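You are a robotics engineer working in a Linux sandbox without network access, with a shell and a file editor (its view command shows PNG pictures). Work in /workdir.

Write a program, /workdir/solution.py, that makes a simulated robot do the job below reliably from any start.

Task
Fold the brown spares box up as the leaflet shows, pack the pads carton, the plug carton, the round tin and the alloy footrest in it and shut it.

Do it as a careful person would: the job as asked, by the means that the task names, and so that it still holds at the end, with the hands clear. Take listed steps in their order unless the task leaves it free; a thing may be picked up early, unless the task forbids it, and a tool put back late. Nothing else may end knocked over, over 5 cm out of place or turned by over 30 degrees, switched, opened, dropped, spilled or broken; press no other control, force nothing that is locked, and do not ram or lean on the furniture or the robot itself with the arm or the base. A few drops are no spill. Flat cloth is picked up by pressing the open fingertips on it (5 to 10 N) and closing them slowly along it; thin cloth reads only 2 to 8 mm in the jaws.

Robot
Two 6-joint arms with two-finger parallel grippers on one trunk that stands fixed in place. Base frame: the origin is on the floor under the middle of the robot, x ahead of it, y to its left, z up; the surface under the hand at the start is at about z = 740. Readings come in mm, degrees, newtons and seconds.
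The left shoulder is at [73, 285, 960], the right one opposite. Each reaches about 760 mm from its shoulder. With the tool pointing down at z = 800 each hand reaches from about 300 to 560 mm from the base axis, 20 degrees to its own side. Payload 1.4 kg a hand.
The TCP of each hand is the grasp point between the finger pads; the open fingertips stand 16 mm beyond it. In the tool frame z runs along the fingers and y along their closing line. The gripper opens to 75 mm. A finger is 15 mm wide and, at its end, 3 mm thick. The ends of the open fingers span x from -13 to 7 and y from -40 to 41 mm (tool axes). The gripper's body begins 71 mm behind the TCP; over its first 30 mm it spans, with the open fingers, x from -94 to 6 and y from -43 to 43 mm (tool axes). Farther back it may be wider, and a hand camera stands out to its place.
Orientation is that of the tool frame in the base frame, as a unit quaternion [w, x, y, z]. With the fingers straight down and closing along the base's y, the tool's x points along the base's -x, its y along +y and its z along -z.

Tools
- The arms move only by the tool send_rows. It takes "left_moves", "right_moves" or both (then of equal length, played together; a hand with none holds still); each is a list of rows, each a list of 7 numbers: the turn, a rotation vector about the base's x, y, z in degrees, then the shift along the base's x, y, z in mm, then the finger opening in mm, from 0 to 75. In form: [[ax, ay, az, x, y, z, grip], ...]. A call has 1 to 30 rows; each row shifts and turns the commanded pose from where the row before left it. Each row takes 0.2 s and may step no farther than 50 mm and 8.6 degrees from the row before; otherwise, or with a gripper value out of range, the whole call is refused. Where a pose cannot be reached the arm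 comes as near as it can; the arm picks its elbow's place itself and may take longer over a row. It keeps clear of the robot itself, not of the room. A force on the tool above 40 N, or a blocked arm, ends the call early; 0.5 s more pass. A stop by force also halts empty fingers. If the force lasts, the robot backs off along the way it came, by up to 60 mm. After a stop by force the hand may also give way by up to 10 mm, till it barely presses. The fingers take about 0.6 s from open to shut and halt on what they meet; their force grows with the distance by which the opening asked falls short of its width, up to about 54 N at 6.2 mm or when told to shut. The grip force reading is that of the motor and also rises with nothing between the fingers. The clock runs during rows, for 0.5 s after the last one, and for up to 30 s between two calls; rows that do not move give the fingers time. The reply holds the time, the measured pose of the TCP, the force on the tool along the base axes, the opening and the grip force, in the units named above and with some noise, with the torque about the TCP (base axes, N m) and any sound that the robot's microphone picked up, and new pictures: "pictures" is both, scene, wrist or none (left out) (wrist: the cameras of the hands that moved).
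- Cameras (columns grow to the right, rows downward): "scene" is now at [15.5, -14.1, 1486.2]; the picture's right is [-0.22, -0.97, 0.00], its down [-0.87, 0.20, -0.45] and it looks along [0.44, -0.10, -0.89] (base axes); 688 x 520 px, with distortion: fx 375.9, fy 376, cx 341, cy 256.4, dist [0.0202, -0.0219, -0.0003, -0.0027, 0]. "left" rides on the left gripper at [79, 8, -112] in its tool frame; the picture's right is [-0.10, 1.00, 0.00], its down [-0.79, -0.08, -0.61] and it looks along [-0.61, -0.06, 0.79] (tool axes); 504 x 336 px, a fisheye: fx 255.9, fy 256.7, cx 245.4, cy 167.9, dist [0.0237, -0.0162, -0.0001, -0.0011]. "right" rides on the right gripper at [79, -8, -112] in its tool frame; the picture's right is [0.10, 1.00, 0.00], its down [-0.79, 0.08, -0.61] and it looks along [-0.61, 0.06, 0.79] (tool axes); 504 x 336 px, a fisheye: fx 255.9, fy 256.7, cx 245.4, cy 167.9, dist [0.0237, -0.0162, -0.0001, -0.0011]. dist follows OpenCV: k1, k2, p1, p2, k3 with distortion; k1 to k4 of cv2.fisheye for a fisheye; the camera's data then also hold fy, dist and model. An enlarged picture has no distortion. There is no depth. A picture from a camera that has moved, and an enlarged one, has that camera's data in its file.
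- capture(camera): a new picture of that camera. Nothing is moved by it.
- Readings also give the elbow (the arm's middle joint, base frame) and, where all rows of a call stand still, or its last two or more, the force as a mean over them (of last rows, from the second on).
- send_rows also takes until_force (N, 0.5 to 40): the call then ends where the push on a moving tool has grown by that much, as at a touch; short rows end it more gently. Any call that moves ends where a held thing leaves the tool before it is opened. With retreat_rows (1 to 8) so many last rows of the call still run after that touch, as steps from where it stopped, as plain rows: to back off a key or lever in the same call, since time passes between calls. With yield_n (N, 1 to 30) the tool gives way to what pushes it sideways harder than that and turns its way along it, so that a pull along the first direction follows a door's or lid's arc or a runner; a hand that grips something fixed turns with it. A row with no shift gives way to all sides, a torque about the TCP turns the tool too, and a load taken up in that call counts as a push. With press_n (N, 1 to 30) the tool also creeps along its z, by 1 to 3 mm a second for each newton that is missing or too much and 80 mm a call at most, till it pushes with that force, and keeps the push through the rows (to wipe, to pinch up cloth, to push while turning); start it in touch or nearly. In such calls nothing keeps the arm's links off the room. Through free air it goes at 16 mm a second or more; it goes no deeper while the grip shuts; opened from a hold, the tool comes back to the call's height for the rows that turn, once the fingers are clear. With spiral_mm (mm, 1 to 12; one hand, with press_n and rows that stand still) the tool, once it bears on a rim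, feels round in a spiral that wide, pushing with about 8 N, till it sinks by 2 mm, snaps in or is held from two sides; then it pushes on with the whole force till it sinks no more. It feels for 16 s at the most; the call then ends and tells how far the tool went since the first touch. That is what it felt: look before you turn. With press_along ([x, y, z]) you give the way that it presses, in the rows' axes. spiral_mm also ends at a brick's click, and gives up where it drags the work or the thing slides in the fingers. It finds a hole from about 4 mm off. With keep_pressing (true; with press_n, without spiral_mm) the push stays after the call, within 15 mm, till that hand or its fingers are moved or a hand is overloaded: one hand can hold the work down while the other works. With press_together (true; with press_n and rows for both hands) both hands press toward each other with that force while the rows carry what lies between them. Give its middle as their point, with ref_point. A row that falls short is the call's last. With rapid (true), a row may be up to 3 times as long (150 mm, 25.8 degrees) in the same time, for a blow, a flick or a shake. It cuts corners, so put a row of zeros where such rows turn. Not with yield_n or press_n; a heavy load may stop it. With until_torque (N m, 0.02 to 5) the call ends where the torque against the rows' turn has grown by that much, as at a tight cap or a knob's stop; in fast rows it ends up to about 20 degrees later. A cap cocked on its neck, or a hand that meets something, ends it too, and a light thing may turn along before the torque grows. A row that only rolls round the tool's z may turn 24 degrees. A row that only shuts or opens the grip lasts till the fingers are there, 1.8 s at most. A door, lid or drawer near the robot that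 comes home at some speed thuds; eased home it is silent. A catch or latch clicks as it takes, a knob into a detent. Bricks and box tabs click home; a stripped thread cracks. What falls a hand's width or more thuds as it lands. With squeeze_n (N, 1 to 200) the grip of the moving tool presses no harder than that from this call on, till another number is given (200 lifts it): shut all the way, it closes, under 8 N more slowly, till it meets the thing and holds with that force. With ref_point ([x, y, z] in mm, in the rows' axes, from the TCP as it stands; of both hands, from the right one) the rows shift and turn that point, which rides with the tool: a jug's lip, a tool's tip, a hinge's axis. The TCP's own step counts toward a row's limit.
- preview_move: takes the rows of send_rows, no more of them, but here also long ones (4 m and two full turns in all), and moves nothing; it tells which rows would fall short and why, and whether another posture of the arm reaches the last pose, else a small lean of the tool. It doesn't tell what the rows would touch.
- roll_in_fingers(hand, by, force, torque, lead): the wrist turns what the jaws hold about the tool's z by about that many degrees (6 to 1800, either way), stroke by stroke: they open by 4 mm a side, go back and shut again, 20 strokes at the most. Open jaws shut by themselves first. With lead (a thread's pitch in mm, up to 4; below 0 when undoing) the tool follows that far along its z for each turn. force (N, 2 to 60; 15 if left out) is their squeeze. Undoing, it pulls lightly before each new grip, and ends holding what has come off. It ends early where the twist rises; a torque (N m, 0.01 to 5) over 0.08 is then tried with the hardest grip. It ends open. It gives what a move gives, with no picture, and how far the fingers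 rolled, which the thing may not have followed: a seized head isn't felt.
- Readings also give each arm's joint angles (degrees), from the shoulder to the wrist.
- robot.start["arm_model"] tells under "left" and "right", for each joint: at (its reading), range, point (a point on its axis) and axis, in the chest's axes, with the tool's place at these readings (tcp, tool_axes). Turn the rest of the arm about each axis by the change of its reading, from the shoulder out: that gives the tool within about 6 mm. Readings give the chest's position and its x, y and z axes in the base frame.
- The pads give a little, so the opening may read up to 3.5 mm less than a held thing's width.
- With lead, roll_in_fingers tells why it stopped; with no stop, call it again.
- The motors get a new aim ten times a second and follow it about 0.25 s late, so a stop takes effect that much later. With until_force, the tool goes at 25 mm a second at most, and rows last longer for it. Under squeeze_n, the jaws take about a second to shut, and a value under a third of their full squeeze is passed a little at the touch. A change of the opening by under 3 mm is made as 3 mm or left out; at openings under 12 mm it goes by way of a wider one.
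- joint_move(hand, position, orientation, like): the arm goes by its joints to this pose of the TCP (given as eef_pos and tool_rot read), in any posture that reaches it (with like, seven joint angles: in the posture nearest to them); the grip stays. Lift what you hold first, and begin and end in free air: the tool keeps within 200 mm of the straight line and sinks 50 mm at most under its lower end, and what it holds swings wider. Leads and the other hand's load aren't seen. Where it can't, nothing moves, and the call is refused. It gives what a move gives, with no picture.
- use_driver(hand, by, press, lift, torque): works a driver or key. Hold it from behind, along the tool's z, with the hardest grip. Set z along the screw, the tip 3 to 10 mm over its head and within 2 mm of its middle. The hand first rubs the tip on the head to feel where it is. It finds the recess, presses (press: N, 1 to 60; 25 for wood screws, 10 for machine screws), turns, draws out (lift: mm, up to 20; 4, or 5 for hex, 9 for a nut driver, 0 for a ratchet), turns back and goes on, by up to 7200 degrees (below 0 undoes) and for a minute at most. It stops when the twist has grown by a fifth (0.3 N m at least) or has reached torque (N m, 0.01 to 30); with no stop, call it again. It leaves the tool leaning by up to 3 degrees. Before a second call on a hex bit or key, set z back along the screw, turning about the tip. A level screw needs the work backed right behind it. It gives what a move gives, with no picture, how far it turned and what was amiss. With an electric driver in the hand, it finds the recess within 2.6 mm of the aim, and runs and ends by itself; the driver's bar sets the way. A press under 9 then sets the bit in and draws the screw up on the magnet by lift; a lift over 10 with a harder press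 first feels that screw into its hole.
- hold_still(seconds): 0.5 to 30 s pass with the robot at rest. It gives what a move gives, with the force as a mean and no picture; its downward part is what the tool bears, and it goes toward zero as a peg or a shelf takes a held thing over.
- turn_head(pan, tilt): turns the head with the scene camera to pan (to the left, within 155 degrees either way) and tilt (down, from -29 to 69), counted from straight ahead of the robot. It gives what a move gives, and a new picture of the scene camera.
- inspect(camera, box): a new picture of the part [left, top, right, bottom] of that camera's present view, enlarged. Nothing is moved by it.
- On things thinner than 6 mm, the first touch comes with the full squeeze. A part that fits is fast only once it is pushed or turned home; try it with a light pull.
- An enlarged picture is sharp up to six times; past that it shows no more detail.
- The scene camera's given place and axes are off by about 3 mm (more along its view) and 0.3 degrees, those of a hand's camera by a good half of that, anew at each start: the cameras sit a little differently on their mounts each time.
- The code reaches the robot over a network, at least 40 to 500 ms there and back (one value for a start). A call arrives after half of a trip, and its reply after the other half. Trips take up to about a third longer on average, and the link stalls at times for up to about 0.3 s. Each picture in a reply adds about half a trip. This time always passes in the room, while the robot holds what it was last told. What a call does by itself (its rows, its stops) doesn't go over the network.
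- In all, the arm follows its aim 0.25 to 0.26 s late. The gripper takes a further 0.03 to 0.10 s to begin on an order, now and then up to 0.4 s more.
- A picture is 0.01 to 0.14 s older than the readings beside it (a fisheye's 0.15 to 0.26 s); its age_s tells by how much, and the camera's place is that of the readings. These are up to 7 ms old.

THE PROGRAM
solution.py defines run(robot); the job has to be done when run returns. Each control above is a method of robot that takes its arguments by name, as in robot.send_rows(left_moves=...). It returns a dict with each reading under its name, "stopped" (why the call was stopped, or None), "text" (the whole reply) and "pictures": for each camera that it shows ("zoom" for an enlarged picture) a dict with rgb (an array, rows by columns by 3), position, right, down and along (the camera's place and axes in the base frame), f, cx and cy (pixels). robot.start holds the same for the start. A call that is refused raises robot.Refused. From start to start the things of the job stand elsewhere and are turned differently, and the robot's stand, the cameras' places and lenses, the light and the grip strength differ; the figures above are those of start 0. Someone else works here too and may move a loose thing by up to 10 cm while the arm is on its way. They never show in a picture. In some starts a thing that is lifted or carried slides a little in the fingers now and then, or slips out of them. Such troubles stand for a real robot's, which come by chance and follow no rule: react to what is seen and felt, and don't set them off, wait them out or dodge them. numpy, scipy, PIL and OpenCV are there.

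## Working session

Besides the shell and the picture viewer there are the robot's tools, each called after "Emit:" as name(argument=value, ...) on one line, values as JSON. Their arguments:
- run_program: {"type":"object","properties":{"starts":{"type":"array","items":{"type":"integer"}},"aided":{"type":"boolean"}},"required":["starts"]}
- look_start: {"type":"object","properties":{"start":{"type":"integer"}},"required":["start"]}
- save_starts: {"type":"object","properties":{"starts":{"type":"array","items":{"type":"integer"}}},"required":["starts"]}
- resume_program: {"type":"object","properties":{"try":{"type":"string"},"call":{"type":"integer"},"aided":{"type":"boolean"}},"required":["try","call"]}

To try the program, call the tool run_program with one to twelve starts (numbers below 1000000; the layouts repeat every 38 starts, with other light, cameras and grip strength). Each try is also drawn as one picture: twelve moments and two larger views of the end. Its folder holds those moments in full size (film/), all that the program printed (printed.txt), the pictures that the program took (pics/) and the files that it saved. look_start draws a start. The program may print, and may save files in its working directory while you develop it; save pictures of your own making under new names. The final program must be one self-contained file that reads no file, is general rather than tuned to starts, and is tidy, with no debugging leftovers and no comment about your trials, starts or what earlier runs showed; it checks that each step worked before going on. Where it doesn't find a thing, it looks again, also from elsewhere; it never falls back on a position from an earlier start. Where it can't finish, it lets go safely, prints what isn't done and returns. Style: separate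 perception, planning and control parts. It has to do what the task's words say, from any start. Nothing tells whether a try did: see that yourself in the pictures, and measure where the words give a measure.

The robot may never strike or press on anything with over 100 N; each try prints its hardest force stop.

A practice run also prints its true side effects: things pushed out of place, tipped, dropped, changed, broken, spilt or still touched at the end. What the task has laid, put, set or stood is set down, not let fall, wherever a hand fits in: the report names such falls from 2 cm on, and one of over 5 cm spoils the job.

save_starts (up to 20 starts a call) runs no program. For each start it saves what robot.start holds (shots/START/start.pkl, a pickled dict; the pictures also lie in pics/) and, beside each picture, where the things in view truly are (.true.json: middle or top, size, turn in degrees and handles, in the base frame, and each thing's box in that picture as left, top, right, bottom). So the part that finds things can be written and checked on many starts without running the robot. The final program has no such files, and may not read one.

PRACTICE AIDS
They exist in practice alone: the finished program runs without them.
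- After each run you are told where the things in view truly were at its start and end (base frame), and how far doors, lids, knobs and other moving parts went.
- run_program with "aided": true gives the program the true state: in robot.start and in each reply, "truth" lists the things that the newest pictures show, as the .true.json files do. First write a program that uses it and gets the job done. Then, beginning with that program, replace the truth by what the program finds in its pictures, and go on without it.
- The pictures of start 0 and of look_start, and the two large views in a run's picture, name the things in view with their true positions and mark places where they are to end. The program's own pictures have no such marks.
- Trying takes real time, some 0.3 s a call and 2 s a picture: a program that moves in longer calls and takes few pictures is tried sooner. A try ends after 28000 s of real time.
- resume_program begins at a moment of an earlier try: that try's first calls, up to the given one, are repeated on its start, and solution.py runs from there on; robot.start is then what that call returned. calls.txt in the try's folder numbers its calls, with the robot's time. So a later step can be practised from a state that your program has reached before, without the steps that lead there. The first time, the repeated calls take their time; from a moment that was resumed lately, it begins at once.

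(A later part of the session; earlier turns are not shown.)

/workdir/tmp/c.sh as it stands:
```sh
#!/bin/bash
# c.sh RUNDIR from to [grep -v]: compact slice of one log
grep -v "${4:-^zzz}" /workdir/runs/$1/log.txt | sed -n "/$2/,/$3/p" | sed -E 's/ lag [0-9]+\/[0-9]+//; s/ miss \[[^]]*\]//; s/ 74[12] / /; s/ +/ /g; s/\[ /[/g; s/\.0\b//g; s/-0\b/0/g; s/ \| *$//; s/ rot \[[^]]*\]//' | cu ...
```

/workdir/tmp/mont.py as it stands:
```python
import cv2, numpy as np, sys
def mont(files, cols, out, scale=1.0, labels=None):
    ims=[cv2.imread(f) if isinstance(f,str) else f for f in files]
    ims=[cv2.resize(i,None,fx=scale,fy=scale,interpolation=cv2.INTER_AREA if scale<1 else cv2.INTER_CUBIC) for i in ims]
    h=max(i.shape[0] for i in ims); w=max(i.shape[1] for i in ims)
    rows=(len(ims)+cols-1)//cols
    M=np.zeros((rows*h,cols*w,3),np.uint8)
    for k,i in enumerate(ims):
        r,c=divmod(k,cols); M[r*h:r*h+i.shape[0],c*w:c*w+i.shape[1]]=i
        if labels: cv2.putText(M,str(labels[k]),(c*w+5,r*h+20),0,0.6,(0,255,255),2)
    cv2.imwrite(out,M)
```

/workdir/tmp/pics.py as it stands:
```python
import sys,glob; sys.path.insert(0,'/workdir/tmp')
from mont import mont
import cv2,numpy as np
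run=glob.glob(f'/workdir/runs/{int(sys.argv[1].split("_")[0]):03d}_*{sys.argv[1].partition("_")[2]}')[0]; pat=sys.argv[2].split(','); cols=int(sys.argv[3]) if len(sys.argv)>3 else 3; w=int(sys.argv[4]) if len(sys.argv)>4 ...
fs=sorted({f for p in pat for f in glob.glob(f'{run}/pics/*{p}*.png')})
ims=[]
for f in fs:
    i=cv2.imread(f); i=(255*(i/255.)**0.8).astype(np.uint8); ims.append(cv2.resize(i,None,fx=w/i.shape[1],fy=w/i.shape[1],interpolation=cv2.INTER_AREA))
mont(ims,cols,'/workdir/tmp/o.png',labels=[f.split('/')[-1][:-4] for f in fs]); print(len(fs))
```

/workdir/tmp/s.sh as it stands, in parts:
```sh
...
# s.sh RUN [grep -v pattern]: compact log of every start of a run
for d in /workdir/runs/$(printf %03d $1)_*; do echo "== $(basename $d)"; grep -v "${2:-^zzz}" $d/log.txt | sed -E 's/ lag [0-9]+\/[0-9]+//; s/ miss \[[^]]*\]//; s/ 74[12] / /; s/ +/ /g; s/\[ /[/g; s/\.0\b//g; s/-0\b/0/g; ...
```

```bash
cd /workdir && cat lib/c_vision.py
```

```text
# ======================================================================
# Perception: the box
# ======================================================================

def in_polygon(points, polygon):
    x, y = points[:, :1], points[:, 1:2]
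    a, b = polygon, np.roll(polygon, -1, 0)
    dy = np.where(b[:, 1] == a[:, 1], 1e-9, b[:, 1] - a[:, 1])
    crossing = ((a[:, 1] > y) != (b[:, 1] > y)) & (x < a[:, 0] + (y - a[:, 1]) * (b[:, 0] - a[:, 0]) / dy)
    return crossing.sum(1) % 2 == 1


def panel_edges(spacing=4.0):
    """Points along the panels' edges: panel, place and outward normal."""
    rows = []
    loops = [(n, panel.outline, 1) for n, panel in enumerate(PANELS.values())] + [(0, slot, -1) for slot in SLOTS]
    for n, loop, sense in loops:
        for a, b in sides(loop):
            length = np.linalg.norm(b - a)
            if length < 7:
                continue
            normal = vec(b[1] - a[1], a[0] - b[0]) / length
            if in_polygon(np.array([(a + b) / 2 + 0.1 * normal]), loop)[0]:
                normal = -normal
            for s in np.linspace(2.5, length - 2.5, int(length / spacing)):
                rows.append([n, *(a + (b - a) * s / length), *(sense * normal)])
    rows = np.array(rows)
    return rows[:, 0].astype(int), rows[:, 1:3], rows[:, 3:5]


EDGE_PANEL, EDGE_POINT, EDGE_NORMAL = panel_edges()


def cast(frames, eye, points):
    """For rays from the eye through the points: the first panel met (-1: none) and how far along (1: at the point)."""
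    nearest, which = np.full(len(points), np.inf), np.full(len(points), -1)
    for n, (name, panel) in enumerate(PANELS.items()):
        back = inverse(frames[name])
        start, ends = apply(back, eye), apply(back, points)
        level = CARD if start[2] > CARD / 2 else 0.0
        share = (level - start[2]) / np.where(ends[:, 2] == start[2], 1e-9, ends[:, 2] - start[2])
        hits = start[:2] + share[:, None] * (ends[:, :2] - start[:2])
        met = (share > 0) & (share < nearest) & in_polygon(hits, panel.outline)
        if panel.parent is None:
            met &= ~(in_polygon(hits, SLOTS[0]) | in_polygon(hits, SLOTS[1]))
        nearest[met], which[met] = share[met], n
    return which, nearest


def brownness(rgb):
    """High on the card, low on the bench, the robot and the leaflet."""
    r, g, b = cv2.split(cv2.GaussianBlur(rgb.astype(np.float32), (0, 0), 0.6))
    return (r - b) + 0.35 * g


def card_mask(rgb):
    r, g, b = cv2.split(cv2.GaussianBlur(rgb.astype(np.float32), (0, 0), 0.8))
    total = r + g + b + 20
    warm = (r - b) / total
    warm -= np.median(warm)
    return (warm > 0.055) & (g > 0.66 * r) & (g < 1.02 * r) & (b > 0.3 * g) & (total > 110)


def top_view(view, image, x_range, y_range, z, scale):
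    """The picture laid onto a level plane: rows along x, columns along y, scale px per mm."""
    xs, ys = np.meshgrid(np.arange(*x_range, 1 / scale), np.arange(*y_range, 1 / scale), indexing="ij")
    pixels = view.project(np.stack([xs, ys, np.full_like(xs, z)], -1))
    return view.sample(image, pixels), view.inside(pixels)


PLATE_SHADOW = 200.0


def shadow(box, eye, scale, half):
    """The box's outline as the eye sees it against the bench, drawn round its middle like a top view."""
    shape = np.zeros((2 * half + 1, 2 * half + 1), np.float32)
    for slab in box.slabs():
        points = eye + (slab - eye) * (TABLE_Z - eye[2]) / (slab[:, 2:] - eye[2]) - box.pose[:3, 3]
        cv2.fillConvexPoly(shape, cv2.convexHull(np.round(16 * (points[:, 1::-1] * scale + half)).astype(np.int32)), 1.0, shift=4)
    return shape


def find_box(view, box, yaws):
    """Match the outline of a box with these folds at each turn. Returns it, and the share of it that looks like card."""
    scale, x0, y0, half = 0.25, -300.0, -800.0, 100
    card, seen = top_view(view, card_mask(view.rgb).astype(np.float32), (x0, 1200), (y0, 1200), TABLE_Z, scale)
    seen[:int((PLATE_SHADOW - x0) * scale)] = False
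    evidence = np.where(seen, 1.6 * card - 0.6, 0).astype(np.float32)
    best = None
    for yaw in yaws:
        shape = shadow(box.changed(yaw=yaw), view.pose[:3, 3], scale, half)
        rim = cv2.dilate(shape, np.ones((7, 7))) - shape
        _, score, _, (col, row) = cv2.minMaxLoc(cv2.matchTemplate(evidence, shape - rim, cv2.TM_CCORR))
        if best is None or score > best[0]:
            patch = np.s_[row:row + 2 * half + 1, col:col + 2 * half + 1]
            share = (card[patch] * seen[patch] * shape).sum() / shape.sum()
            best = score, box.changed(x=x0 + (row + half) / scale, y=y0 + (col + half) / scale, yaw=yaw), share
    return best[1:]


def overhang(view, box):
    """How many square centimetres of card stand out beyond the outline that the box should have."""
    scale, half = 0.5, 200
    ranges = [(box[axis] - half / scale, box[axis] + (half + 0.5) / scale) for axis in "xy"]
    card = top_view(view, card_mask(view.rgb).astype(np.float32), *ranges, TABLE_Z, scale)[0] > 0.5
    shape = cv2.dilate(shadow(box, view.pose[:3, 3], scale, half), np.ones((5, 5)))
    labels = cv2.connectedComponents((card | (shape > 0)).astype(np.uint8))[1]
    beyond = ((labels == labels[half, half]) & (shape == 0)).astype(np.uint8)
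    return cv2.morphologyEx(beyond, cv2.MORPH_OPEN, np.ones((2, 2))).sum() / scale ** 2 / 100


class Fit:
    """Fits the box's edges to a picture. free: the box's unknowns with their spreads;
    camera: the spreads (mm, degrees) of the camera's own pose, if that is unknown too."""

    def __init__(self, view, box, free=None, camera=None, blocked=None, pivot=None, skip=()):
        self.view, self.start, self.blocked = view, box, blocked
        self.used = np.array([name not in skip for name in PANELS])[EDGE_PANEL]
        self.names = list(free or {})
        spreads = [free[name] for name in self.names]
        self.spreads = vec(*spreads, *(np.repeat(camera, 3) if camera else ()))
        self.values = np.zeros(len(self.spreads))
        self.pivot = view.pose[:3, 3] if pivot is None else pivot
        self.image = brownness(view.rgb)
        self.support, self.count, self.errors = 0.0, 0, self.spreads

    def unpack(self, values):
        box = self.start.changed(**{n: self.start[n] + v for n, v in zip(self.names, values)})
        rest = values[len(self.names):]
        if len(rest) == 0:
            return box, self.view.pose
        return box, frame(pos=rest[:3]) @ about(self.pivot, rest[3:], 1.0) @ self.view.pose

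    @staticmethod
    def place(box, panels, points):
        frames = np.array(list(box.frames().values()))[panels]
        return np.einsum("nij,nj->ni", frames[:, :3, :3], points) + frames[:, :3, 3]

    def outline(self, box, camera):
        """The edge points that show against the bench: panel, place on the blank, pixel, and normal in the picture."""
        frames, eye = box.frames(), camera[:3, 3]
        above = vec(*[apply(inverse(f), eye)[2] > CARD / 2 for f in frames.values()])
        local = np.c_[EDGE_POINT, CARD * above[EDGE_PANEL]]
        outward = np.c_[EDGE_NORMAL, np.zeros(len(local))]
        points = self.place(box, EDGE_PANEL, local)
        pixels = self.view.project(points, camera)
        along = self.view.project(self.place(box, EDGE_PANEL, local + np.cross(outward, Z)), camera) - pixels
        across = self.view.project(self.place(box, EDGE_PANEL, local + outward), camera) - pixels
        normals = along[:, ::-1] * (1, -1) / np.maximum(np.linalg.norm(along, axis=1, keepdims=True), 1e-6)
        width = (normals * across).sum(1)
        normals *= np.sign(width)[:, None]
        ok = self.used & self.view.inside(pixels, 4) & (np.abs(width) > 0.25 * np.linalg.norm(along, axis=1))
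        ok &= cast(frames, eye, self.place(box, EDGE_PANEL, local - outward))[0] == EDGE_PANEL
        for step in (1.0, 4.0):
            ok &= cast(frames, eye, self.place(box, EDGE_PANEL, local + step * outward))[0] < 0
        if self.blocked is not None:
            ok &= ~self.blocked(points, eye)
        return EDGE_PANEL[ok], local[ok], pixels[ok], normals[ok]

    def search(self, pixels, normals, reach):
        """Along each normal, the offset of the best step from card to bench, and its strength."""
        steps = np.arange(-reach - 2, reach + 2.01, 0.5)
        profile = self.view.sample(self.image, pixels[:, None] + steps[None, :, None] * normals[:, None])
        fall = profile[:, :-4] - profile[:, 4:]
        offsets = steps[2:-2]
        best = np.argmax((fall * np.exp(-0.5 * (offsets / (1.2 * reach)) ** 2))[:, 1:-1], axis=1) + 1
        rows = np.arange(len(best))
        left, mid, right = fall[rows, best - 1], fall[rows, best], fall[rows, best + 1]
        shift = np.clip((left - right) / np.minimum(2 * (left - 2 * mid + right), -1e-6), -1, 1)
        return offsets[best] + 0.5 * shift, mid

    def locate(self, shift, angle):
        """The slide of the box on the bench, within these bounds, that lays its outline best on the picture's edges."""
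        panels, local, pixels, normals = self.outline(self.start, self.view.pose)
        if len(panels) < 8:
            return np.eye(4)
        points, centre = self.place(self.start, panels, local), self.start.pose[:3, 3]
        width = 5.0 * self.view.focal[0] / np.median(np.linalg.norm(points - self.view.pose[:3, 3], axis=1))
        image = cv2.GaussianBlur(self.image, (0, 0), 0.3 * width)
        steps = np.arange(-shift, shift + 1, 4.0)
        slides = np.array([(x, y, 0) for x in steps for y in steps])
        best = None
        for yaw in np.arange(-angle, angle + 0.1, 1.5):
            pixels = self.view.project(apply(about(centre, Z, yaw), points[::2]) + slides[:, None])
            fall = self.view.sample(image, pixels - width * normals[::2]) - self.view.sample(image, pixels + width * normals[::2])
            scores = (np.clip(fall, -10, 25) * self.view.inside(pixels, 2)).mean(1) - 0.01 * np.linalg.norm(slides, axis=1)
            if best is None or scores.max() > best[0]:
                best = scores.max(), frame(pos=slides[scores.argmax()]) @ about(centre, Z, yaw)
        return best[1]

    def scan(self, name, angles):
        """The fold of one crease at which the edges that hang on it fit best."""
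        box, camera = self.unpack(self.values)
        self.used = np.isin(EDGE_PANEL, [list(PANELS).index(n) for n in carried(name)])
        scores = []
        for angle in angles:
            _, _, pixels, normals = self.outline(box.changed(**{name: angle}), camera)
            strength = self.search(pixels, normals, 2.5)[1] if len(pixels) else np.zeros(0)
            scores.append(np.clip(strength - 8, -8, 20).sum() - 0.1 * abs(angle - box[name]))
        return float(angles[np.argmax(scores)])

    def run(self, reach):
        """Refine, starting with a search of reach pixels to either side."""
        while True:
            box, camera = self.unpack(self.values)
            panels, local, pixels, normals = self.outline(box, camera)
            if len(panels) < 8:
                self.support, self.count = 0.0, 0
                break
            offsets, strength = self.search(pixels, normals, reach)
            strong = strength > max(6.0, 0.25 * np.percentile(strength, 80))
            slopes = []
            for nudge in 0.05 * np.eye(len(self.values)):
                other, eye = self.unpack(self.values + nudge)
                slopes.append(((self.view.project(self.place(other, panels, local), eye) - pixels) * normals).sum(1))
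            slopes, step = np.array(slopes).T / 0.05, np.zeros(len(self.values))
            for width in (0.6, 0.35, 0.25, 0.25):
                misses = offsets - slopes @ step
                weights = strong / (1 + (misses / (width * reach)) ** 2) ** 2 / max(1.0, 0.25 * reach) ** 2
                normal = slopes.T @ (weights[:, None] * slopes) + np.diag(self.spreads ** -2.0)
                step = np.linalg.solve(normal, slopes.T @ (weights * offsets) - self.values / self.spreads ** 2)
            self.values = self.values + step
            self.cov = np.linalg.inv(normal)
            self.errors = np.sqrt(np.diag(self.cov))
            self.good = strong & (np.abs(offsets - slopes @ step) < 1.5)
            self.panels, self.pixels = panels, pixels + offsets[:, None] * normals
            self.support, self.count = self.good.mean(), int(self.good.sum())
            if reach <= 3:
                break
            reach = max(3.0, 0.65 * reach)
        self.box, self.camera = self.unpack(self.values)
        return self


# ======================================================================
# Perception: the things to pack, and the leaflet
# ======================================================================

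def features(rgb, scale):
    """Of a top view: each edge's direction as a doubled angle, and how red, yellow and ribbed it is."""
    image = cv2.GaussianBlur(rgb.astype(np.float32), (0, 0), 0.5 * scale)
    logs = np.log(image + 25)
    dx, dy = (cv2.Sobel(logs, cv2.CV_32F, *order) * scale / 8 for order in ((0, 1), (1, 0)))
    energy = (dx * dx + dy * dy).mean(2) + 0.03 ** 2
    r, g, b = cv2.split(logs)
    return {"edges": np.dstack([(dy * dy - dx * dx).mean(2) / energy, -2 * (dx * dy).mean(2) / energy]),
            "red": np.clip(3 * (r - np.maximum(g, b) - 0.25), 0, 1), "yellow": np.clip(3 * (g - b - 0.45), 0, 1),
            "ribbed": cv2.GaussianBlur(np.clip(25 * np.sqrt(energy) - 0.85, 0, 1) * (np.abs(r - b) < 0.2), (0, 0), 2 * scale)}


def match(kind, maps, yaw, scale):
    """How well the thing's top, turned by yaw, fits each place of a top view (1 at best)."""
    half = int(scale * (np.hypot(*kind.size[:2]) / 2 + 2))

    def grid(points):
        return np.round(16 * (points @ turn(Z, yaw)[:2, :2].T * scale + half))[..., ::-1].astype(np.int32)
    edges = np.zeros((2 * half + 1, 2 * half + 1, 2), np.float32)
    for a, b in grid(kind.lines):
        angle = 2 * np.arctan2(*(b - a))
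        cv2.line(edges, a.tolist(), b.tolist(), (np.cos(angle), np.sin(angle)), 1, shift=4)
    edges /= np.linalg.norm(edges, axis=2).sum()
    scores = cv2.filter2D(maps["edges"][..., 0], -1, edges[..., 0]) + cv2.filter2D(maps["edges"][..., 1], -1, edges[..., 1])
    if kind.shade is None:
        return scores
    patch = cv2.fillPoly(np.zeros(edges.shape[:2], np.float32), [grid(kind.patch)], 1.0, shift=4)
    return scores * (0.3 + 0.7 * cv2.filter2D(maps[kind.shade], -1, patch / patch.sum()))


def find_thing(view, kind, x_range, y_range, allowed):
    """Search the area at every turn, then refine. Returns the Thing and how well it fits."""
    yaws, scale = np.arange(-180, 180, 5.0), 1.0
    for _ in range(2):
        x0, y0 = x_range[0] - 55, y_range[0] - 55
        rgb, seen = top_view(view, view.rgb, (x0, x_range[1] + 55), (y0, y_range[1] + 55), TABLE_Z + kind.level, scale)
        maps, best = features(rgb, scale), None
        maps["edges"] *= seen[..., None]
        xs, ys = x0 + np.indices(seen.shape)[0] / scale, y0 + np.indices(seen.shape)[1] / scale
        ok = (x_range[0] <= xs) & (xs <= x_range[1]) & (y_range[0] <= ys) & (ys <= y_range[1]) & allowed(xs, ys)
        for yaw in [0.0] if kind.round else yaws:
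            scores = match(kind, maps, yaw, scale) * ok
            at = np.unravel_index(scores.argmax(), scores.shape)
            if best is None or scores[at] > best[1]:
                best = Thing(kind, xs[at], ys[at], yaw), float(scores[at])
        x, y, _ = best[0].place
        x_range, y_range, yaws, scale = (x - 4, x + 4), (y - 4, y + 4), best[0].yaw + np.arange(-6, 6.1, 1.0), 2.0
    return best


def find_bench(view):
    """The x of the bench's front edge (or of the plate that hides it) and the y of its right end."""
    x0, y0 = PLATE_SHADOW + 15, -620.0
    grey = np.log(top_view(view, view.rgb, (x0, 760), (y0, -100), TABLE_Z, 0.5)[0].mean(2) + 25)
    grey = cv2.GaussianBlur(grey, (0, 0), 1.0)
    across = np.percentile(np.abs(grey[50:, 3:] - grey[50:, :-3]), 65, axis=0)[:150]
    end = across.argmax() if across.max() > 0.06 else 0
    along = np.percentile(np.abs(grey[3:, end + 5:] - grey[:-3, end + 5:]), 25, axis=1)[:70]
    edge = np.nonzero(along > 0.08)[0]
    return x0 + (2 * edge[-1] if len(edge) else 0), y0 + 2 * end + 3


def find_leaflet(view):
    """The leaflet, found by the long white edge on which it stands, as a list of convex point sets: empty if it isn't near."""
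    scale, x0, y0, half = 0.25, 200.0, -500.0, 65
    rgb, _ = top_view(view, view.rgb, (x0, 1100), (y0, 900), TABLE_Z, scale)
    white = np.clip(rgb.min(2) / np.percentile(view.rgb.min(2), 97) * 4 - 2, 0, 1).astype(np.float32)
    best = None
    for yaw in np.arange(-35, 36, 1.0):
        shape = np.zeros((2 * half + 1, 2 * half + 1), np.float32)
        for (front, back, wider), value in (((-16, 16, 25), -1.0), ((0, 16, 0), 1.0)):
            loop = rectangle(front, back, -LEAFLET_WIDTH / 2 - wider, LEAFLET_WIDTH / 2 + wider) @ turn(Z, yaw)[:2, :2].T
            cv2.fillPoly(shape, [np.round(16 * (loop * scale + half))[:, ::-1].astype(np.int32)], value, shift=4)
        _, score, _, (col, row) = cv2.minMaxLoc(cv2.filter2D(white, -1, shape / (shape > 0).sum()))
        if best is None or score > best[0]:
            best = score, frame(turn(Z, yaw), (x0 + row / scale, y0 + col / scale, TABLE_Z))
    return [apply(best[1], LEAFLET)] if best[0] > 0.5 else []
```

```bash
cd /workdir && ls runs/056_start23/pics | grep png | sed -n '1,400p' | awk -F_ '$1>610 && $1<662' | tr '\n' ' '; grep -n "capture\|inspect" runs/056_start23/calls.txt | awk -F: '$1>615 && $1<662' | cut -c1-100
```

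```text
617_left.png 626_scene.png 627_zoom.png 629_right.png 631_right.png 638_right.png 640_right.png 642_right.png 649_right.png 651_right.png 653_right.png 661_right.png 617:617 1564.8 s capture
618:618 1565.7 s inspect
620:620 1573.1 s capture
623:623 1581.3 s capture
625:625 1585.1 s capture
634:634 1606.1 s capture
635:635 1606.8 s capture
642:642 1617.4 s capture
643:643 1618.0 s capture
654:654 1641.4 s capture
655:655 1642.4 s inspect
656:656 1643.5 s inspect
657:657 1644.2 s inspect
658:658 1645.0 s capture
659:659 1646.1 s inspect
660:660 1650.0 s capture
661:661 1651.2 s inspect
```

```bash
cd /workdir && ls runs/056_start23/pics | grep png | tail -52 | tr '\n' ' '
```

```text
508_left.png 516_left.png 524_left.png 534_left.png 546_left.png 555_left.png 557_left.png 565_left.png 573_left.png 581_left.png 583_left.png 593_left.png 605_left.png 610_left.png 617_left.png 626_scene.png 627_zoom.png 629_right.png 631_right.png 638_right.png 640_right.png 642_right.png 649_right.png 651_right.png 653_right.png 661_right.png 663_right.png 665_right.png 672_right.png 674_scene.png 675_zoom.png 677_left.png 680_right.png 682_scene.png 691_right.png 692_scene.png 699_right.png 700_scene.png 711_scene.png 712_zoom.png 713_zoom.png 714_zoom.png 715_scene.png 716_zoom.png 717_scene.png 718_zoom.png 719_scene.png 720_zoom.png 721_scene.png 722_zoom.png 723_scene.png 724_zoom.png 
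```

```bash
cd /workdir && python3 tmp/pics.py 56_start23 682_,691_,692_,699_,700_,712_ 3 620
```

```text
6
```

View /workdir/tmp/o.png

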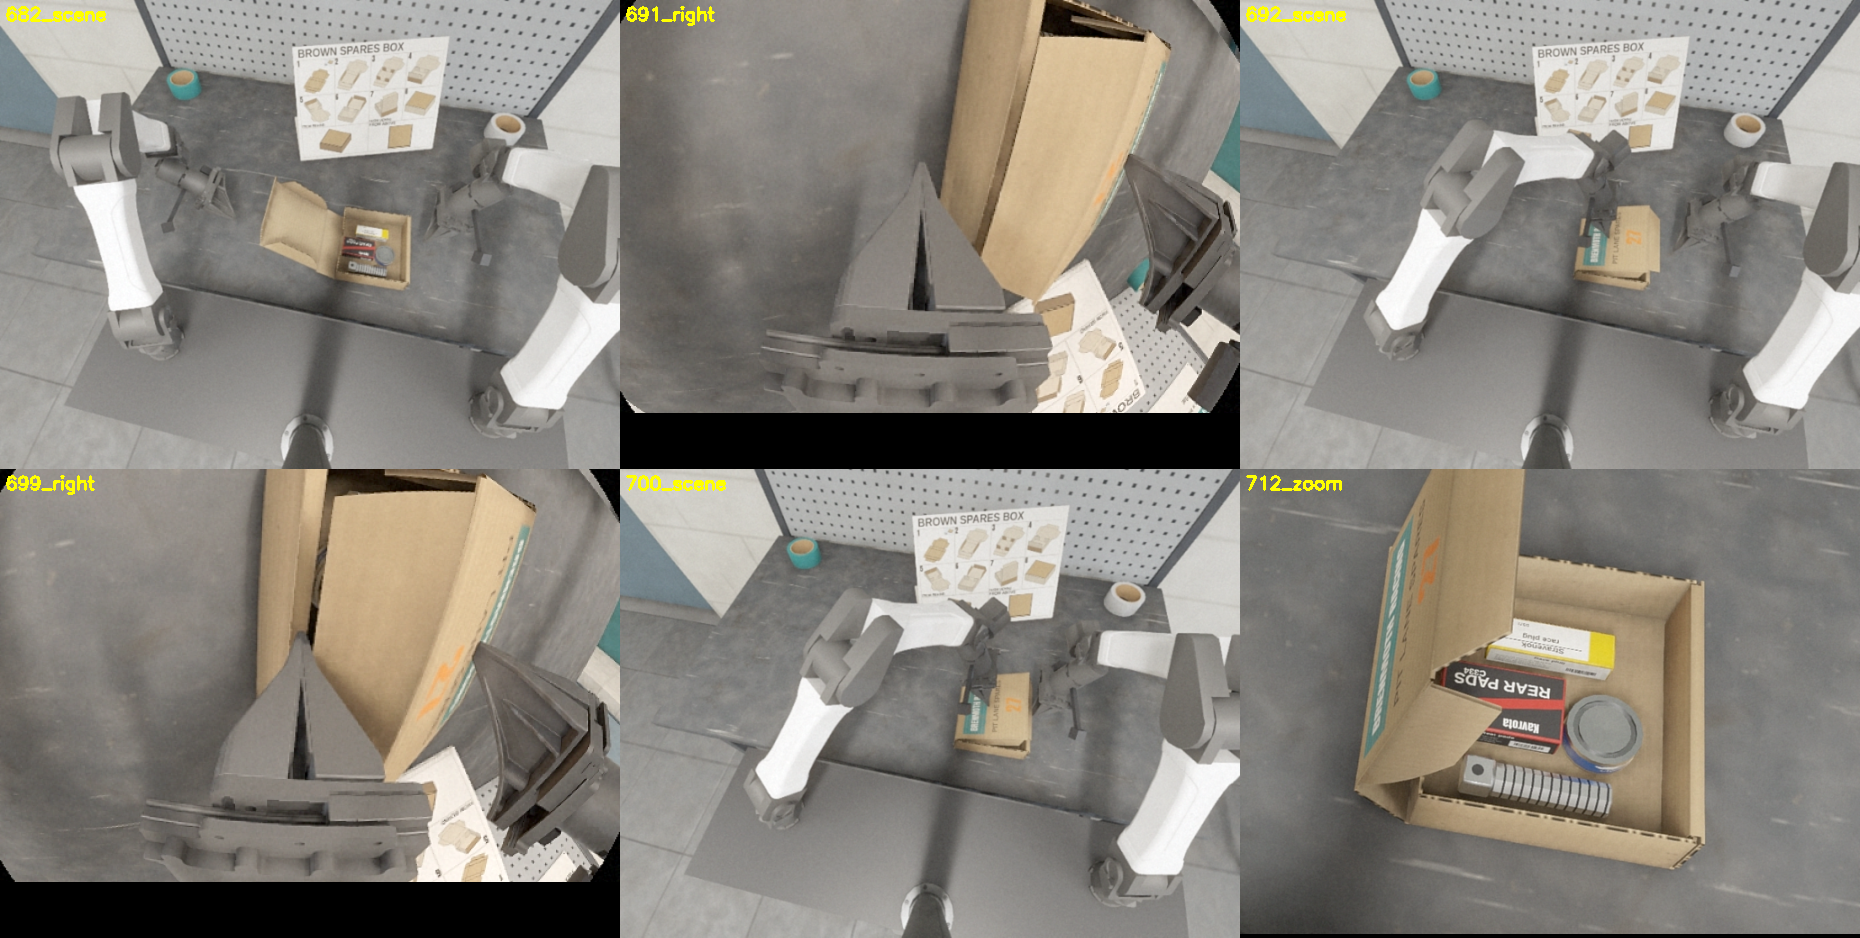

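```bash
cd /workdir && tmp/c.sh 056_start23 "STEP roll the front" "STEP fold the lid" "find\|drag" | cut -c1-140 | head -90
```

```text
STEP roll the front wall and lock it 762.8
[772.7] hold l g 0 gF 44 tip [-39 35 2] off [-4 -7 -1] F [-2 4 24]
 look r True #280 n 132 sup 0.85 box 377 17 2.4 (383 18 2) 
[780.7] risen r g 0 gF 44 tip [21 -43 64] off [-2 2 1] F [0 -3 -4] | inner=76 top=5 near_back=95 near_front=80 front=54 near=79 far_front=83
[782.3] follow [0 0 0] r g 36.3 gF 0 tip [16 -44 65] off [-2 2 5] F [0 -4 7] | inner=105 top=8 front=40 far_front=80 
[783.9] follow [0 1 -1] r g 39.1 gF 0 tip [-6 -43 71] off [-5 2 15] F [0 -7 8] | near_front=108 near=81 front=60 far_front=93 
[785.5] follow [1 4 -7] r g 38.9 gF 0 tip [-6 -43 71] off [-5 2 14] F [-1 -8 11]
[787.3] follow [1 4 -7] r g 35.5 gF 0 tip [-29 -44 68] off [-16 1 13] F [-5 -4 12] | inner=100 near_front=133 near=92 front=84 far_front=89 
[788.8] follow [2 0 -8] r g 35.3 gF 0 tip [-28 -43 67] off [-15 2 13] F [-1 -2 14]
[788.8] rolled z 71 r g 35.3 gF 0 tip [-28 -43 67] off [-15 2 13] F [-1 -2 14]
[792.6] follow [0 0 0] r g 38 gF 0 tip [-13 -44 73] off [-11 1 16] F [-1 -3 11] | inner=102 near_front=87 near=84 front=68 far_front=86 
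[794.1] follow [1 -1 -4] r g 37.8 gF 0 tip [-12 -44 72] off [-11 1 15] F [-2 -3 14]
[795.9] follow [1 -1 -7] r g 37.8 gF 0 tip [-24 -44 68] off [-11 1 13] F [-2 -3 13] | near_front=101 near=86 front=79 far_front=100 far=86 
[797.5] follow [2 -1 -8] r g 37.8 gF 0 tip [-24 -44 68] off [-11 1 13] F [-3 -3 14]
[797.5] rolled z 72 r g 37.8 gF 0 tip [-24 -44 68] off [-11 1 13] F [-3 -3 14]
[801.3] follow [0 0 0] r g 38 gF 0 tip [-11 -44 72] off [-10 1 15] F [1 -2 10] | near_front=86 near=84 front=67 far_front=86 far=84 
[802.8] follow [1 0 -4] r g 37.8 gF 0 tip [-12 -44 71] off [-10 1 15] F [-1 -3 15]
[804.7] follow [1 -1 -7] r g 37.8 gF 0 tip [-27 -44 68] off [-14 1 13] F [-3 -3 12] | near_front=106 near=88 front=82 far_front=104 far=88 
[806.3] follow [2 -2 -7] r g 37.8 gF 0 tip [-27 -43 67] off [-14 2 13] F [-1 -1 15]
[806.3] rolled z 71 r g 37.8 gF 0 tip [-27 -43 67] off [-14 2 13] F [-1 -1 15]
[813.9] front | inner=59 near=82 top=2 near_front=80 front=45 far=84 far_front=81 
 look HEAD True #305 n 275 sup 0.84 box 378 17 2.1 (383 18 2) front 89(45) top 90(2) inner 90(59)
 overhang 74.6
 look HEAD True #309 n 331 sup 0.93 box 377 17 2.1 (383 18 2) front 43(45) top 7(2) inner 67(59)
TROUBLE the front wall has not locked
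 look HEAD True #311 n 355 sup 0.94 box 377 17 2 (383 18 2) 
[843] hold l g 0 gF 44 tip [-39 37 2] off [-4 -5 -1] F [-4 4 24]
 look r True #316 n 102 sup 0.75 box 377 51 2.3 (383 18 2) 
[851.2] risen r g 0 gF 44 tip [34 -44 48] off [13 1 -14] F [0 -7 -8] | near_front=92 front=91 near=80 far_front=93 
[852.7] follow [0 0 0] r g 35.5 gF 0 tip [41 -46 35] off [26 -1 -21] F [-2 -12 5] | near_front=118 front=94 far_back=95 far_front=143 
[854.3] follow [0 7 1] r g 35.1 gF 0 tip [37 -47 36] off [22 -2 -21] F [1 -17 2] | (382 21 1 0) near_front=120 near=78 far_front=149 
[854.3] rolled z 34 r g 35.1 gF 0 tip [37 -47 36] off [22 -2 -21] F [1 -17 2]
[862.8] squeezed r g 8 gF 0 tip [45 -51 25] off [50 -6 3] F [3 -4 13] | (381 23 0 0) near_front=111 top=3 near_back=94 near=74 far_back=93 f
[866.8] palm 0/9 z 80 r g 0 gF 0 tip [45 -60 45] off [0 -9 19] F [-12 -4 7] | near_front=97 front=91 inner=66 far_front=98 
[868.4] palm 6/9 z 78 r g 0 gF 0 tip [44 -60 51] off [0 -10 25] F [-8 -3 14] | inner=69 
[870] palm 14/9 z 77 r g 0 gF 0 tip [42 -61 51] off [-2 -10 25] F [0 0 21] | near_front=99 inner=73 near=75 far_front=105 
[871.5] palm 21/9 z 74 r g 0 gF 0 tip [41 -63 48] off [-3 -13 22] F [-6 -2 28] | top=6 near_front=102 inner=76 front=93 far_front=115 far=82
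[873.4] palm 26/9 z 74 r g 0 gF 0 tip [38 -62 55] off [0 0 0] F [-4 -2 4] | top=8 near=77 STOP row 3 (right hand): blocked (hand on somethin
[875.9] palm 26/16 z 74 r g 0 gF 0 tip [38 -62 55] off [0 0 0] F [-4 -3 7] | STOP row 8 (right hand): blocked (hand on something outside)
[878.5] palm 26/30 z 74 r g 0 gF 0 tip [37 -61 54] off [0 0 0] F [-3 -2 7] | (383 23 1 0) inner=77 far_front=113 STOP row 8 (right hand): bl
[881.1] palm 26/4 z 74 r g 0 gF 0 tip [38 -60 54] off [0 0 0] F [-3 -2 4] | far_front=110 STOP row 8 (right hand): blocked (hand on somethin
[883.7] palm 26/22 z 74 r g 0 gF 0 tip [37 -60 54] off [0 0 0] F [-2 -3 6] | STOP row 8 (right hand): blocked (hand on something outside)
[886.4] palm 26/2 z 74 r g 0 gF 0 tip [37 -59 54] off [0 0 0] F [-4 -2 6] | near_front=100 far_front=107 STOP row 8 (right hand): blocked (h
[889] palm 26/45 z 74 r g 0 gF 0 tip [37 -60 54] off [0 0 0] F [-2 -2 6] | near_front=98 top=6 inner=80 far_front=104 STOP row 8 (right hand
[891.6] palm 26/6 z 74 r g 0 gF 0 tip [36 -59 54] off [0 0 0] F [-3 -2 4] | STOP row 8 (right hand): blocked (hand on something outside)
[900] front | (384 37 1 0) inner=60 top=2 near_front=81 front=60 far_front=88 
 look HEAD True #345 n 278 sup 0.86 box 379 36 1 (384 37 1) front 90(60) top 90(2) inner 90(60)
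 overhang 67.6
 look HEAD True #349 n 265 sup 0.95 box 379 36 0.9 (384 37 1) front 52(60) top 62(2) inner 60(60) far_front 74(88)
TROUBLE the front wall has not locked
 look HEAD True #351 n 266 sup 0.94 box 379 36 0.9 (384 37 1) top 62(2) far_front 74(88)
[929] hold l g 0 gF 45 tip [-37 39 2] off [-2 -3 -1] F [-5 3 25] | front=55 
 look r True #356 n 106 sup 0.91 box 380 36 0.9 (384 37 1) top 62(2) far_front 74(88)
[935] risen r g 66.1 gF 0 tip [-22 -45 58] off [-4 1 -2] F [-3 -4 -3] | near_front=89 inner=65 front=89 far_front=90 
[937.6] follow [0 0 0] r g 37.2 gF 6 tip [-17 -46 50] off [-2 -1 0] F [-4 -6 14] | top=4 inner=91 
[939.4] follow [0 0 0] r g 36.1 gF 0 tip [-16 -46 46] off [-1 -1 1] F [-3 -6 19] | near_front=91 top=8 inner=96 near=80 far_front=92 
[940.9] follow [0 0 -1] r g 33.4 gF 0 tip [-15 -47 42] off [-1 -2 4] F [0 -4 24] | top=12 inner=103 
[942.5] follow [1 0 -3] r g 33.4 gF 1 tip [-15 -47 36] off [-1 -2 -1] F [2 -2 25] | top=17 inner=106 near=82 
[944.6] follow [1 0 -3] r g 30.2 gF 12 tip [-13 -47 30] off [1 -2 -1] F [1 -1 23] | inner=113 top=22 near=84 far=84 
[944.6] rolled z 35 r g 30.2 gF 12 tip [-13 -47 30] off [1 -2 -1] F [1 -1 23]
[949.9] squeezed r g 9.7 gF 9 tip [-4 -48 22] off [1 -3 0] F [1 -1 14] | inner=121 top=57 near=88 far_front=90 far=88 
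[953.7] palm 0/9 z 63 r g 8.8 gF 11 tip [0 -48 22] off [5 -1 -2] F [-15 -8 4] | (387 36 2 0) inner=119 top=60 
[955.3] palm 6/9 z 63 r g 9.2 gF 13 tip [5 -40 22] off [10 7 -2] F [-9 -6 10] | (392 32 4 0) 
[957.3] palm 14/9 z 64 r g 9.4 gF 12 tip [6 -40 22] off [11 7 -2] F [-1 0 19] | inner=112 top=68 
 SOUND heard: click, click
[959] palm 21/9 z 63 r g 9.7 gF 13 tip [6 -41 21] off [11 6 -3] F [-10 -6 28] | top=81 inner=100 
[969] front | top=79 
 look HEAD True #380 n 308 sup 0.94 box 387 31 4.8 (392 32 5) 
 overhang 0
 look r True #384 n 103 sup 0.93 box 387 30 4.6 (392 32 5) 
[988.1] hem 4 r g 30 gF 0 tip [-1 -81 53] off [-1 2 -3] F [0 1 11]
[990.1] hem 20 r g 29.8 gF 0 tip [-4 -81 49] off [-4 2 -7] F [-1 0 26] | top=84 inner=95 
[992.1] hem 33 r g 30 gF 0 tip [-2 -80 53] off [0 0 0] F [0 2 5] | top=89 inner=90 far=89 near=89 STOP row 5 (right hand): blocked (hand on 
[994.1] hem
CHECKPOINT 8 389
STEP fold the lid's flap up 994.1
```

```bash
cd /workdir && for s in 1 12 24; do echo == $s; tmp/c.sh 056_start$s "STEP roll the front" "TROUBLE" "find\|drag\|palm 26" | cut -c1-150 | head -16; grep -E "\] inner" runs/056_start$s/log.txt | tail -1| cut -c1-100; done; for s in 0 1 9 11 15 18 23 28 34 35; do echo -n "055 $s: "; grep -E "look l .* inner|risen|rolled z|\] front" runs/055_start$s/log.txt | sed -E 's/.*look l.* (inner [0-9]+\([0-9]+\)).*/\1/; s/.*risen.*\| /R /; s/.*(rolled z [0-9]+).*/\1/; s/.*\] front \|/F/; s/(near|far)[a-z_]*=[-0-9]+//g; s/ +/ /g' | tail -6 | tr '\n' ';' | cut -c1-220; echo; done
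```

```text
== 1
STEP roll the front wall and lock it 788.1
[796.4] hold l g 0 gF 42 tip [-40 41 -5] off [-5 -1 -8] F [-1 5 23] | near_back=88 
 look r True #352 n 146 sup 0.78 box 378 26 0 (376 23 0) 
[802.8] risen r g 0 gF 41 tip [24 -47 65] off [-1 -2 1] F [1 -3 -4] | inner=48 near_back=86 top=2 near_front=82 front=65 near=78 far_front=82 far=78 
[804] follow [0 0 0] r g 36.6 gF 0 tip [19 -44 63] off [-3 1 1] F [1 -2 4] | top=4 inner=64 front=67 
[805.2] follow [0 0 0] r g 36.6 gF 0 tip [-3 -46 61] off [-3 -1 1] F [0 -1 -2] | top=6 near_front=87 inner=75 front=80 far_front=87 
[806.6] follow [0 -1 0] r g 36.6 gF 1 tip [-15 -46 54] off [-2 -1 -1] F [-5 -3 5] | near_front=99 inner=82 front=92 far_front=97 
[808] follow [0 -1 0] r g 36.6 gF 0 tip [-13 -46 55] off [1 -1 5] F [-3 -6 12] | top=8 
[809.1] follow [0 1 -2] r g 36.6 gF 1 tip [-14 -46 54] off [1 -1 4] F [-3 -7 14]
[810.5] follow [1 2 -4] r g 36.3 gF 0 tip [-13 -46 55] off [2 -1 10] F [0 -7 22] | top=10 inner=84 near=80 
[811.7] follow [1 2 -8] r g 36.3 gF 0 tip [-13 -46 54] off [2 -1 9] F [1 -6 26] | inner=86 far=80 
[812.9] follow [1 2 -8] r g 33 gF 0 tip [-13 -48 50] off [1 -3 13] F [0 -6 30] | inner=90 near=81 
[814.1] follow [1 2 -8] r g 33 gF 0 tip [-12 -48 48] off [2 -3 11] F [0 -5 29] | inner=95 
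[816] follow [1 2 -8] r g 29.7 gF 18 tip [-13 -47 34] off [1 -2 3] F [2 -2 24] | near_front=91 inner=115 top=22 near=84 far_front=91 far=84 
[817.2] follow [1 2 -8] r g 30.4 gF 8 tip [-13 -47 25] off [1 -2 -6] F [2 -2 20] | top=31 
[817.2] rolled z 30 r g 30.4 gF 8 tip [-13 -47 25] off [1 -2 -6] F [2 -2 20]
[275.9] inner | (375 138 742 0 0) inner=47 
== 12
STEP roll the front wall and lock it 880.3
[888.7] hold l g 0 gF 44 tip [-40 40 -2] off [-5 -2 -5] F [0 4 23] | near_back=88 near=82 
 look r True #373 n 131 sup 0.72 box 368 28 2.7 (369 22 1) near 67(82)
[895.2] risen r g 0 gF 0 tip [27 -45 61] off [3 0 -4] F [-1 -3 -5] | (366 47 -2 0) inner=55 top=3 near=80 front=31 far_back=110 far_front=78 far=82 
[896.4] follow [0 0 0] r g 36.1 gF 0 tip [23 -46 58] off [2 -1 -4] F [0 -2 3] | (366 82 -4 0) inner=49 front=16 far_back=101 
[897.5] follow [0 -1 1] r g 39.2 gF 0 tip [-3 -47 58] off [-3 -2 -3] F [0 1 -2]
[898.9] follow [0 -1 1] r g 36.1 gF 0 tip [-10 -49 47] off [3 -4 -8] F [-6 -3 2]
[900.1] follow [0 -2 3] r g 36.1 gF 0 tip [-10 -48 47] off [3 -3 -7] F [-1 -1 0]
[901.5] follow [-1 -2 5] r g 36.1 gF 0 tip [-2 -52 36] off [13 -7 -14] F [-4 -3 1]
[902.7] follow [-1 -1 7] r g 36.1 gF 0 tip [-7 -49 40] off [8 -4 -10] F [-3 -2 -1]
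[904.2] follow [-1 -1 8] r g 36.1 gF 0 tip [-2 -53 31] off [13 -8 -14] F [-6 -6 2] | (367 84 -4 0) 
[905.4] follow [0 0 8] r g 36.1 gF 0 tip [-2 -53 31] off [12 -8 -14] F [-5 -5 2]
[906.5] follow [0 1 8] r g 33.3 gF 0 tip [1 -52 22] off [16 -7 -15] F [-6 -6 1] | inner=54 front=14 
[907.8] follow [0 2 8] r g 33.3 gF 1 tip [-1 -52 22] off [14 -7 -16] F [-5 -6 2]
[908.9] follow [0 2 8] r g 30.5 gF 1 tip [-2 -51 17] off [12 -6 -14] F [-6 -7 2] | inner=58 
[910.1] follow [0 2 8] r g 30.5 gF 1 tip [-2 -51 17] off [12 -6 -14] F [-6 -7 3]
[316.4] inner | (374 155 742 9 0) inner=48 top=1 
== 24
STEP roll the front wall and lock it 887.2
[896.2] hold l g 0 gF 41 tip [-40 41 0] off [-5 -1 -3] F [1 5 23] | near_back=87 
 look r True #358 n 133 sup 0.73 box 360 17 0.6 (366 20 -1) near 67(83)
[903] risen r g 0 gF 42 tip [24 -46 66] off [1 -1 2] F [0 -3 -6] | inner=85 top=8 front=34 far=82 
[904.3] follow [0 0 0] r g 36.2 gF 1 tip [21 -46 60] off [2 -1 -1] F [1 -4 5] | inner=99 front=28 
[905.6] follow [0 0 0] r g 39.4 gF 0 tip [4 -46 57] off [5 -1 -1] F [-1 -5 -1] | near_front=86 inner=118 top=11 far_front=86 
[907.1] follow [0 2 -1] r g 36.5 gF 0 tip [-9 -48 46] off [4 -3 -8] F [-4 -5 4] | inner=133 front=23 
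[908.3] follow [0 1 1] r g 36.5 gF 0 tip [-9 -48 47] off [4 -3 -8] F [-5 -4 3] | front=21 
[909.8] follow [0 0 3] r g 36.5 gF 0 tip [-7 -48 43] off [7 -3 -7] F [-6 -5 4] | near_front=82 inner=131 front=17 far_front=82 
[911.1] follow [0 1 4] r g 36.5 gF 1 tip [-8 -48 43] off [7 -3 -7] F [-3 -6 2]
[912.7] follow [-1 1 4] r g 36.3 gF 0 tip [-5 -49 31] off [9 -4 -13] F [-3 -5 3] | inner=139 front=10 
[914] follow [-1 1 8] r g 36.5 gF 1 tip [-6 -49 33] off [9 -4 -12] F [-3 -5 1] | near_front=80 top=9 far_front=80 
[915.3] follow [-1 1 8] r g 33.4 gF 0 tip [-4 -50 27] off [10 -5 -10] F [-3 -5 3] | inner=143 
[916.5] follow [-1 1 8] r g 33.4 gF 0 tip [-4 -50 27] off [10 -5 -10] F [-4 -6 4]
[917.8] follow [-1 2 8] r g 30.6 gF 0 tip [-5 -49 21] off [9 -4 -10] F [-2 -4 2] | near_front=83 inner=149 far_front=83 
[919.1] follow [-1 2 8] r g 30.6 gF 0 tip [-5 -49 21] off [9 -4 -10] F [-2 -4 2]
[277.3] inner | (373 150 742 8 0) inner=52 top=2 
055 0: inner 15(18);inner 37(38);inner 53(54);

055 1: R inner=49 front=66 ;F (379 9 741 -2 0) inner=59 top=4 front=52 ;R front=67 ;F (371 8 741 1 0) inner=71 top=37 front=52 ;R inner=66 front=54 ;F top=37 front=52 ;

055 9: R inner=49 top=2 front=64 ;F (363 6 741 3 0) inner=70 top=37 front=52 ;R inner=66 front=70 ;F top=37 front=52 ;R inner=65 front=54 ;F top=37 front=50 ;

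055 11: R inner=50 top=2 front=62 ;F inner=53 top=2 front=60 ;R front=74 ;F inner=66 top=12 front=52 ;R front=71 ;F inner=66 top=12 front=52 ;

055 15: inner 8(18);inner 36(38);inner 54(56);

055 18: inner 13(14);inner 35(34);inner 51(48);

055 23: inner 16(18);inner 38(38);inner 48(48);

055 28: inner 16(19);inner 38(40);inner 48(48);R inner=52 top=2 front=59 ;F top=83 ;

055 34: inner 17(16);inner 36(36);inner 49(42);inner 69(40);R inner=43 top=10 front=64 ;F top=82 ;

055 35: inner 9(15);inner 34(35);inner 47(40);
```

```bash
cd /workdir && tmp/c.sh 056_start1 "817.2. rolled" "STEP fold the lid" "find\|drag\|palm 26" | cut -c1-160 | head -30; sed -n '372,378p' runs/056_start12/calls.txt | cut -c1-200; grep -n "" runs/056_start12/printed.txt | head; tmp/c.sh 056_start12 "910.1. follow" "STEP fold the lid" "find\|drag\|palm 26\|follow" | cut -c1-160 | head -30
```

```text
[817.2] rolled z 30 r g 30.4 gF 8 tip [-13 -47 25] off [1 -2 -6] F [2 -2 20]
[821.5] squeezed r g 9.6 gF 5 tip [-3 -46 6] off [2 -1 -16] F [3 4 4] | inner=120 top=59 near=88 far=88 
[824.2] palm 0/9 z 67 r g 8.6 gF 30 tip [-1 -43 7] off [3 2 -1] F [-12 -7 2] | (379 22 1 0) 
[825.4] palm 6/9 z 68 r g 8.9 gF 32 tip [4 -32 7] off [8 13 0] F [-14 -9 10] | (386 19 4 0) 
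[826.6] palm 14/9 z 69 r g 9.2 gF 32 tip [5 -31 7] off [9 14 -1] F [-14 -8 20] | (388 18 743 5 1) inner=118 top=62 
[827.8] palm 21/9 z 68 r g 9.2 gF 33 tip [6 -32 5] off [10 13 -3] F [-14 -8 26] | inner=116 top=64 
[851.5] front | (367 15 2 0) inner=70 near_front=80 top=39 front=52 near=81 far_back=93 far_front=82 far=84 
 look HEAD True #390 n 268 sup 0.82 box 366 17 2.5 (367 15 2) front 88(52) top 90(39) inner 90(70)
 overhang 59.6
 look HEAD True #394 n 282 sup 0.83 box 366 17 2.4 (367 15 2) front 49(52) top 66(39) inner 60(70) near 65(81)
TROUBLE the front wall has not locked
 look HEAD True #396 n 272 sup 0.95 box 366 17 2.4 (367 15 2) top 66(39) near 65(81)
[873.8] hold l g 0 gF 42 tip [-40 41 -5] off [-5 -1 -8] F [1 5 23]
 look r True #401 n 115 sup 0.88 box 370 25 3 (367 15 2) top 66(39)
[878.5] risen r g 66.3 gF 2 tip [-14 -54 53] off [4 -9 -8] F [1 -6 -4] | near_front=95 top=35 inner=64 front=86 far=82 
[882.6] follow [0 0 0] r g 34.3 gF 3 tip [-8 -54 40] off [7 -9 -10] F [3 1 3] | near_front=89 top=31 inner=94 front=88 near=83 
[883.8] follow [1 0 2] r g 34.3 gF 3 tip [-8 -54 40] off [7 -9 -10] F [4 0 0] | top=33 
[885.7] follow [1 0 4] r g 35 gF 3 tip [-8 -53 35] off [7 -8 -10] F [-5 -4 4] | inner=96 top=36 far=84 
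[886.9] follow [1 0 5] r g 34.6 gF 2 tip [-7 -52 34] off [7 -7 -10] F [-5 -6 2]
[888.5] follow [2 0 7] r g 32.3 gF 4 tip [-6 -51 31] off [8 -6 -6] F [-5 -4 6] | inner=101 top=40 near=85 
[889.7] follow [2 1 6] r g 32 gF 2 tip [-6 -51 29] off [8 -6 -8] F [-6 -5 5] | top=42 
[890.9] follow [2 1 6] r g 28.4 gF 3 tip [-5 -51 27] off [9 -6 -4] F [-6 -6 7] | inner=105 top=45 far=86 
[892.1] follow [2 2 4] r g 28.4 gF 3 tip [-5 -50 21] off [9 -5 -10] F [-4 -6 6] | front=90 top=48 
[892.1] rolled z 23 r g 28.4 gF 3 tip [-5 -50 21] off [9 -5 -10] F [-4 -6 6]
[899.3] squeezed r g 8.6 gF 54 tip [3 -52 7] off [8 -7 -15] F [-3 -5 -4] | inner=119 top=61 near=88 far=88 
[901.9] palm 0/9 z 67 r g 9.2 gF 9 tip [6 -52 8] off [4 0 0] F [-10 -6 1]
[903.1] palm 6/9 z 67 r g 9.6 gF 10 tip [9 -49 13] off [7 2 5] F [-11 -6 10] | (371 12 5 0) inner=116 top=64 
[904.3] palm 14/9 z 68 r g 9.9 gF 11 tip [9 -50 13] off [8 1 5] F [-11 -5 18] | inner=109 top=71 
 SOUND heard: click, click
[905.5] palm 21/9 z 68 r g 9.9 gF 11 tip [10 -51 13] off [8 1 4] F [-8 -2 27] | inner=101 top=80 
372 888.7 s send_rows
373 888.8 s capture
374 892.0 s send_rows
375 895.2 s send_rows
376 896.4 s send_rows
377 897.5 s send_rows
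378 898.9 s send_rows
1:Trouble: the far_back ear has not gone flat
2:Trouble: the far_back ear has not gone flat
3:Trouble: the front wall has not locked
4:Trouble: the box is not seen clearly
5:Trouble: the left arm cannot reach [459. -42. 925.]
6:Trouble: the left arm cannot reach [459. -42. 925.]
7:Trouble: the left arm cannot reach [459. -42. 925.]
```

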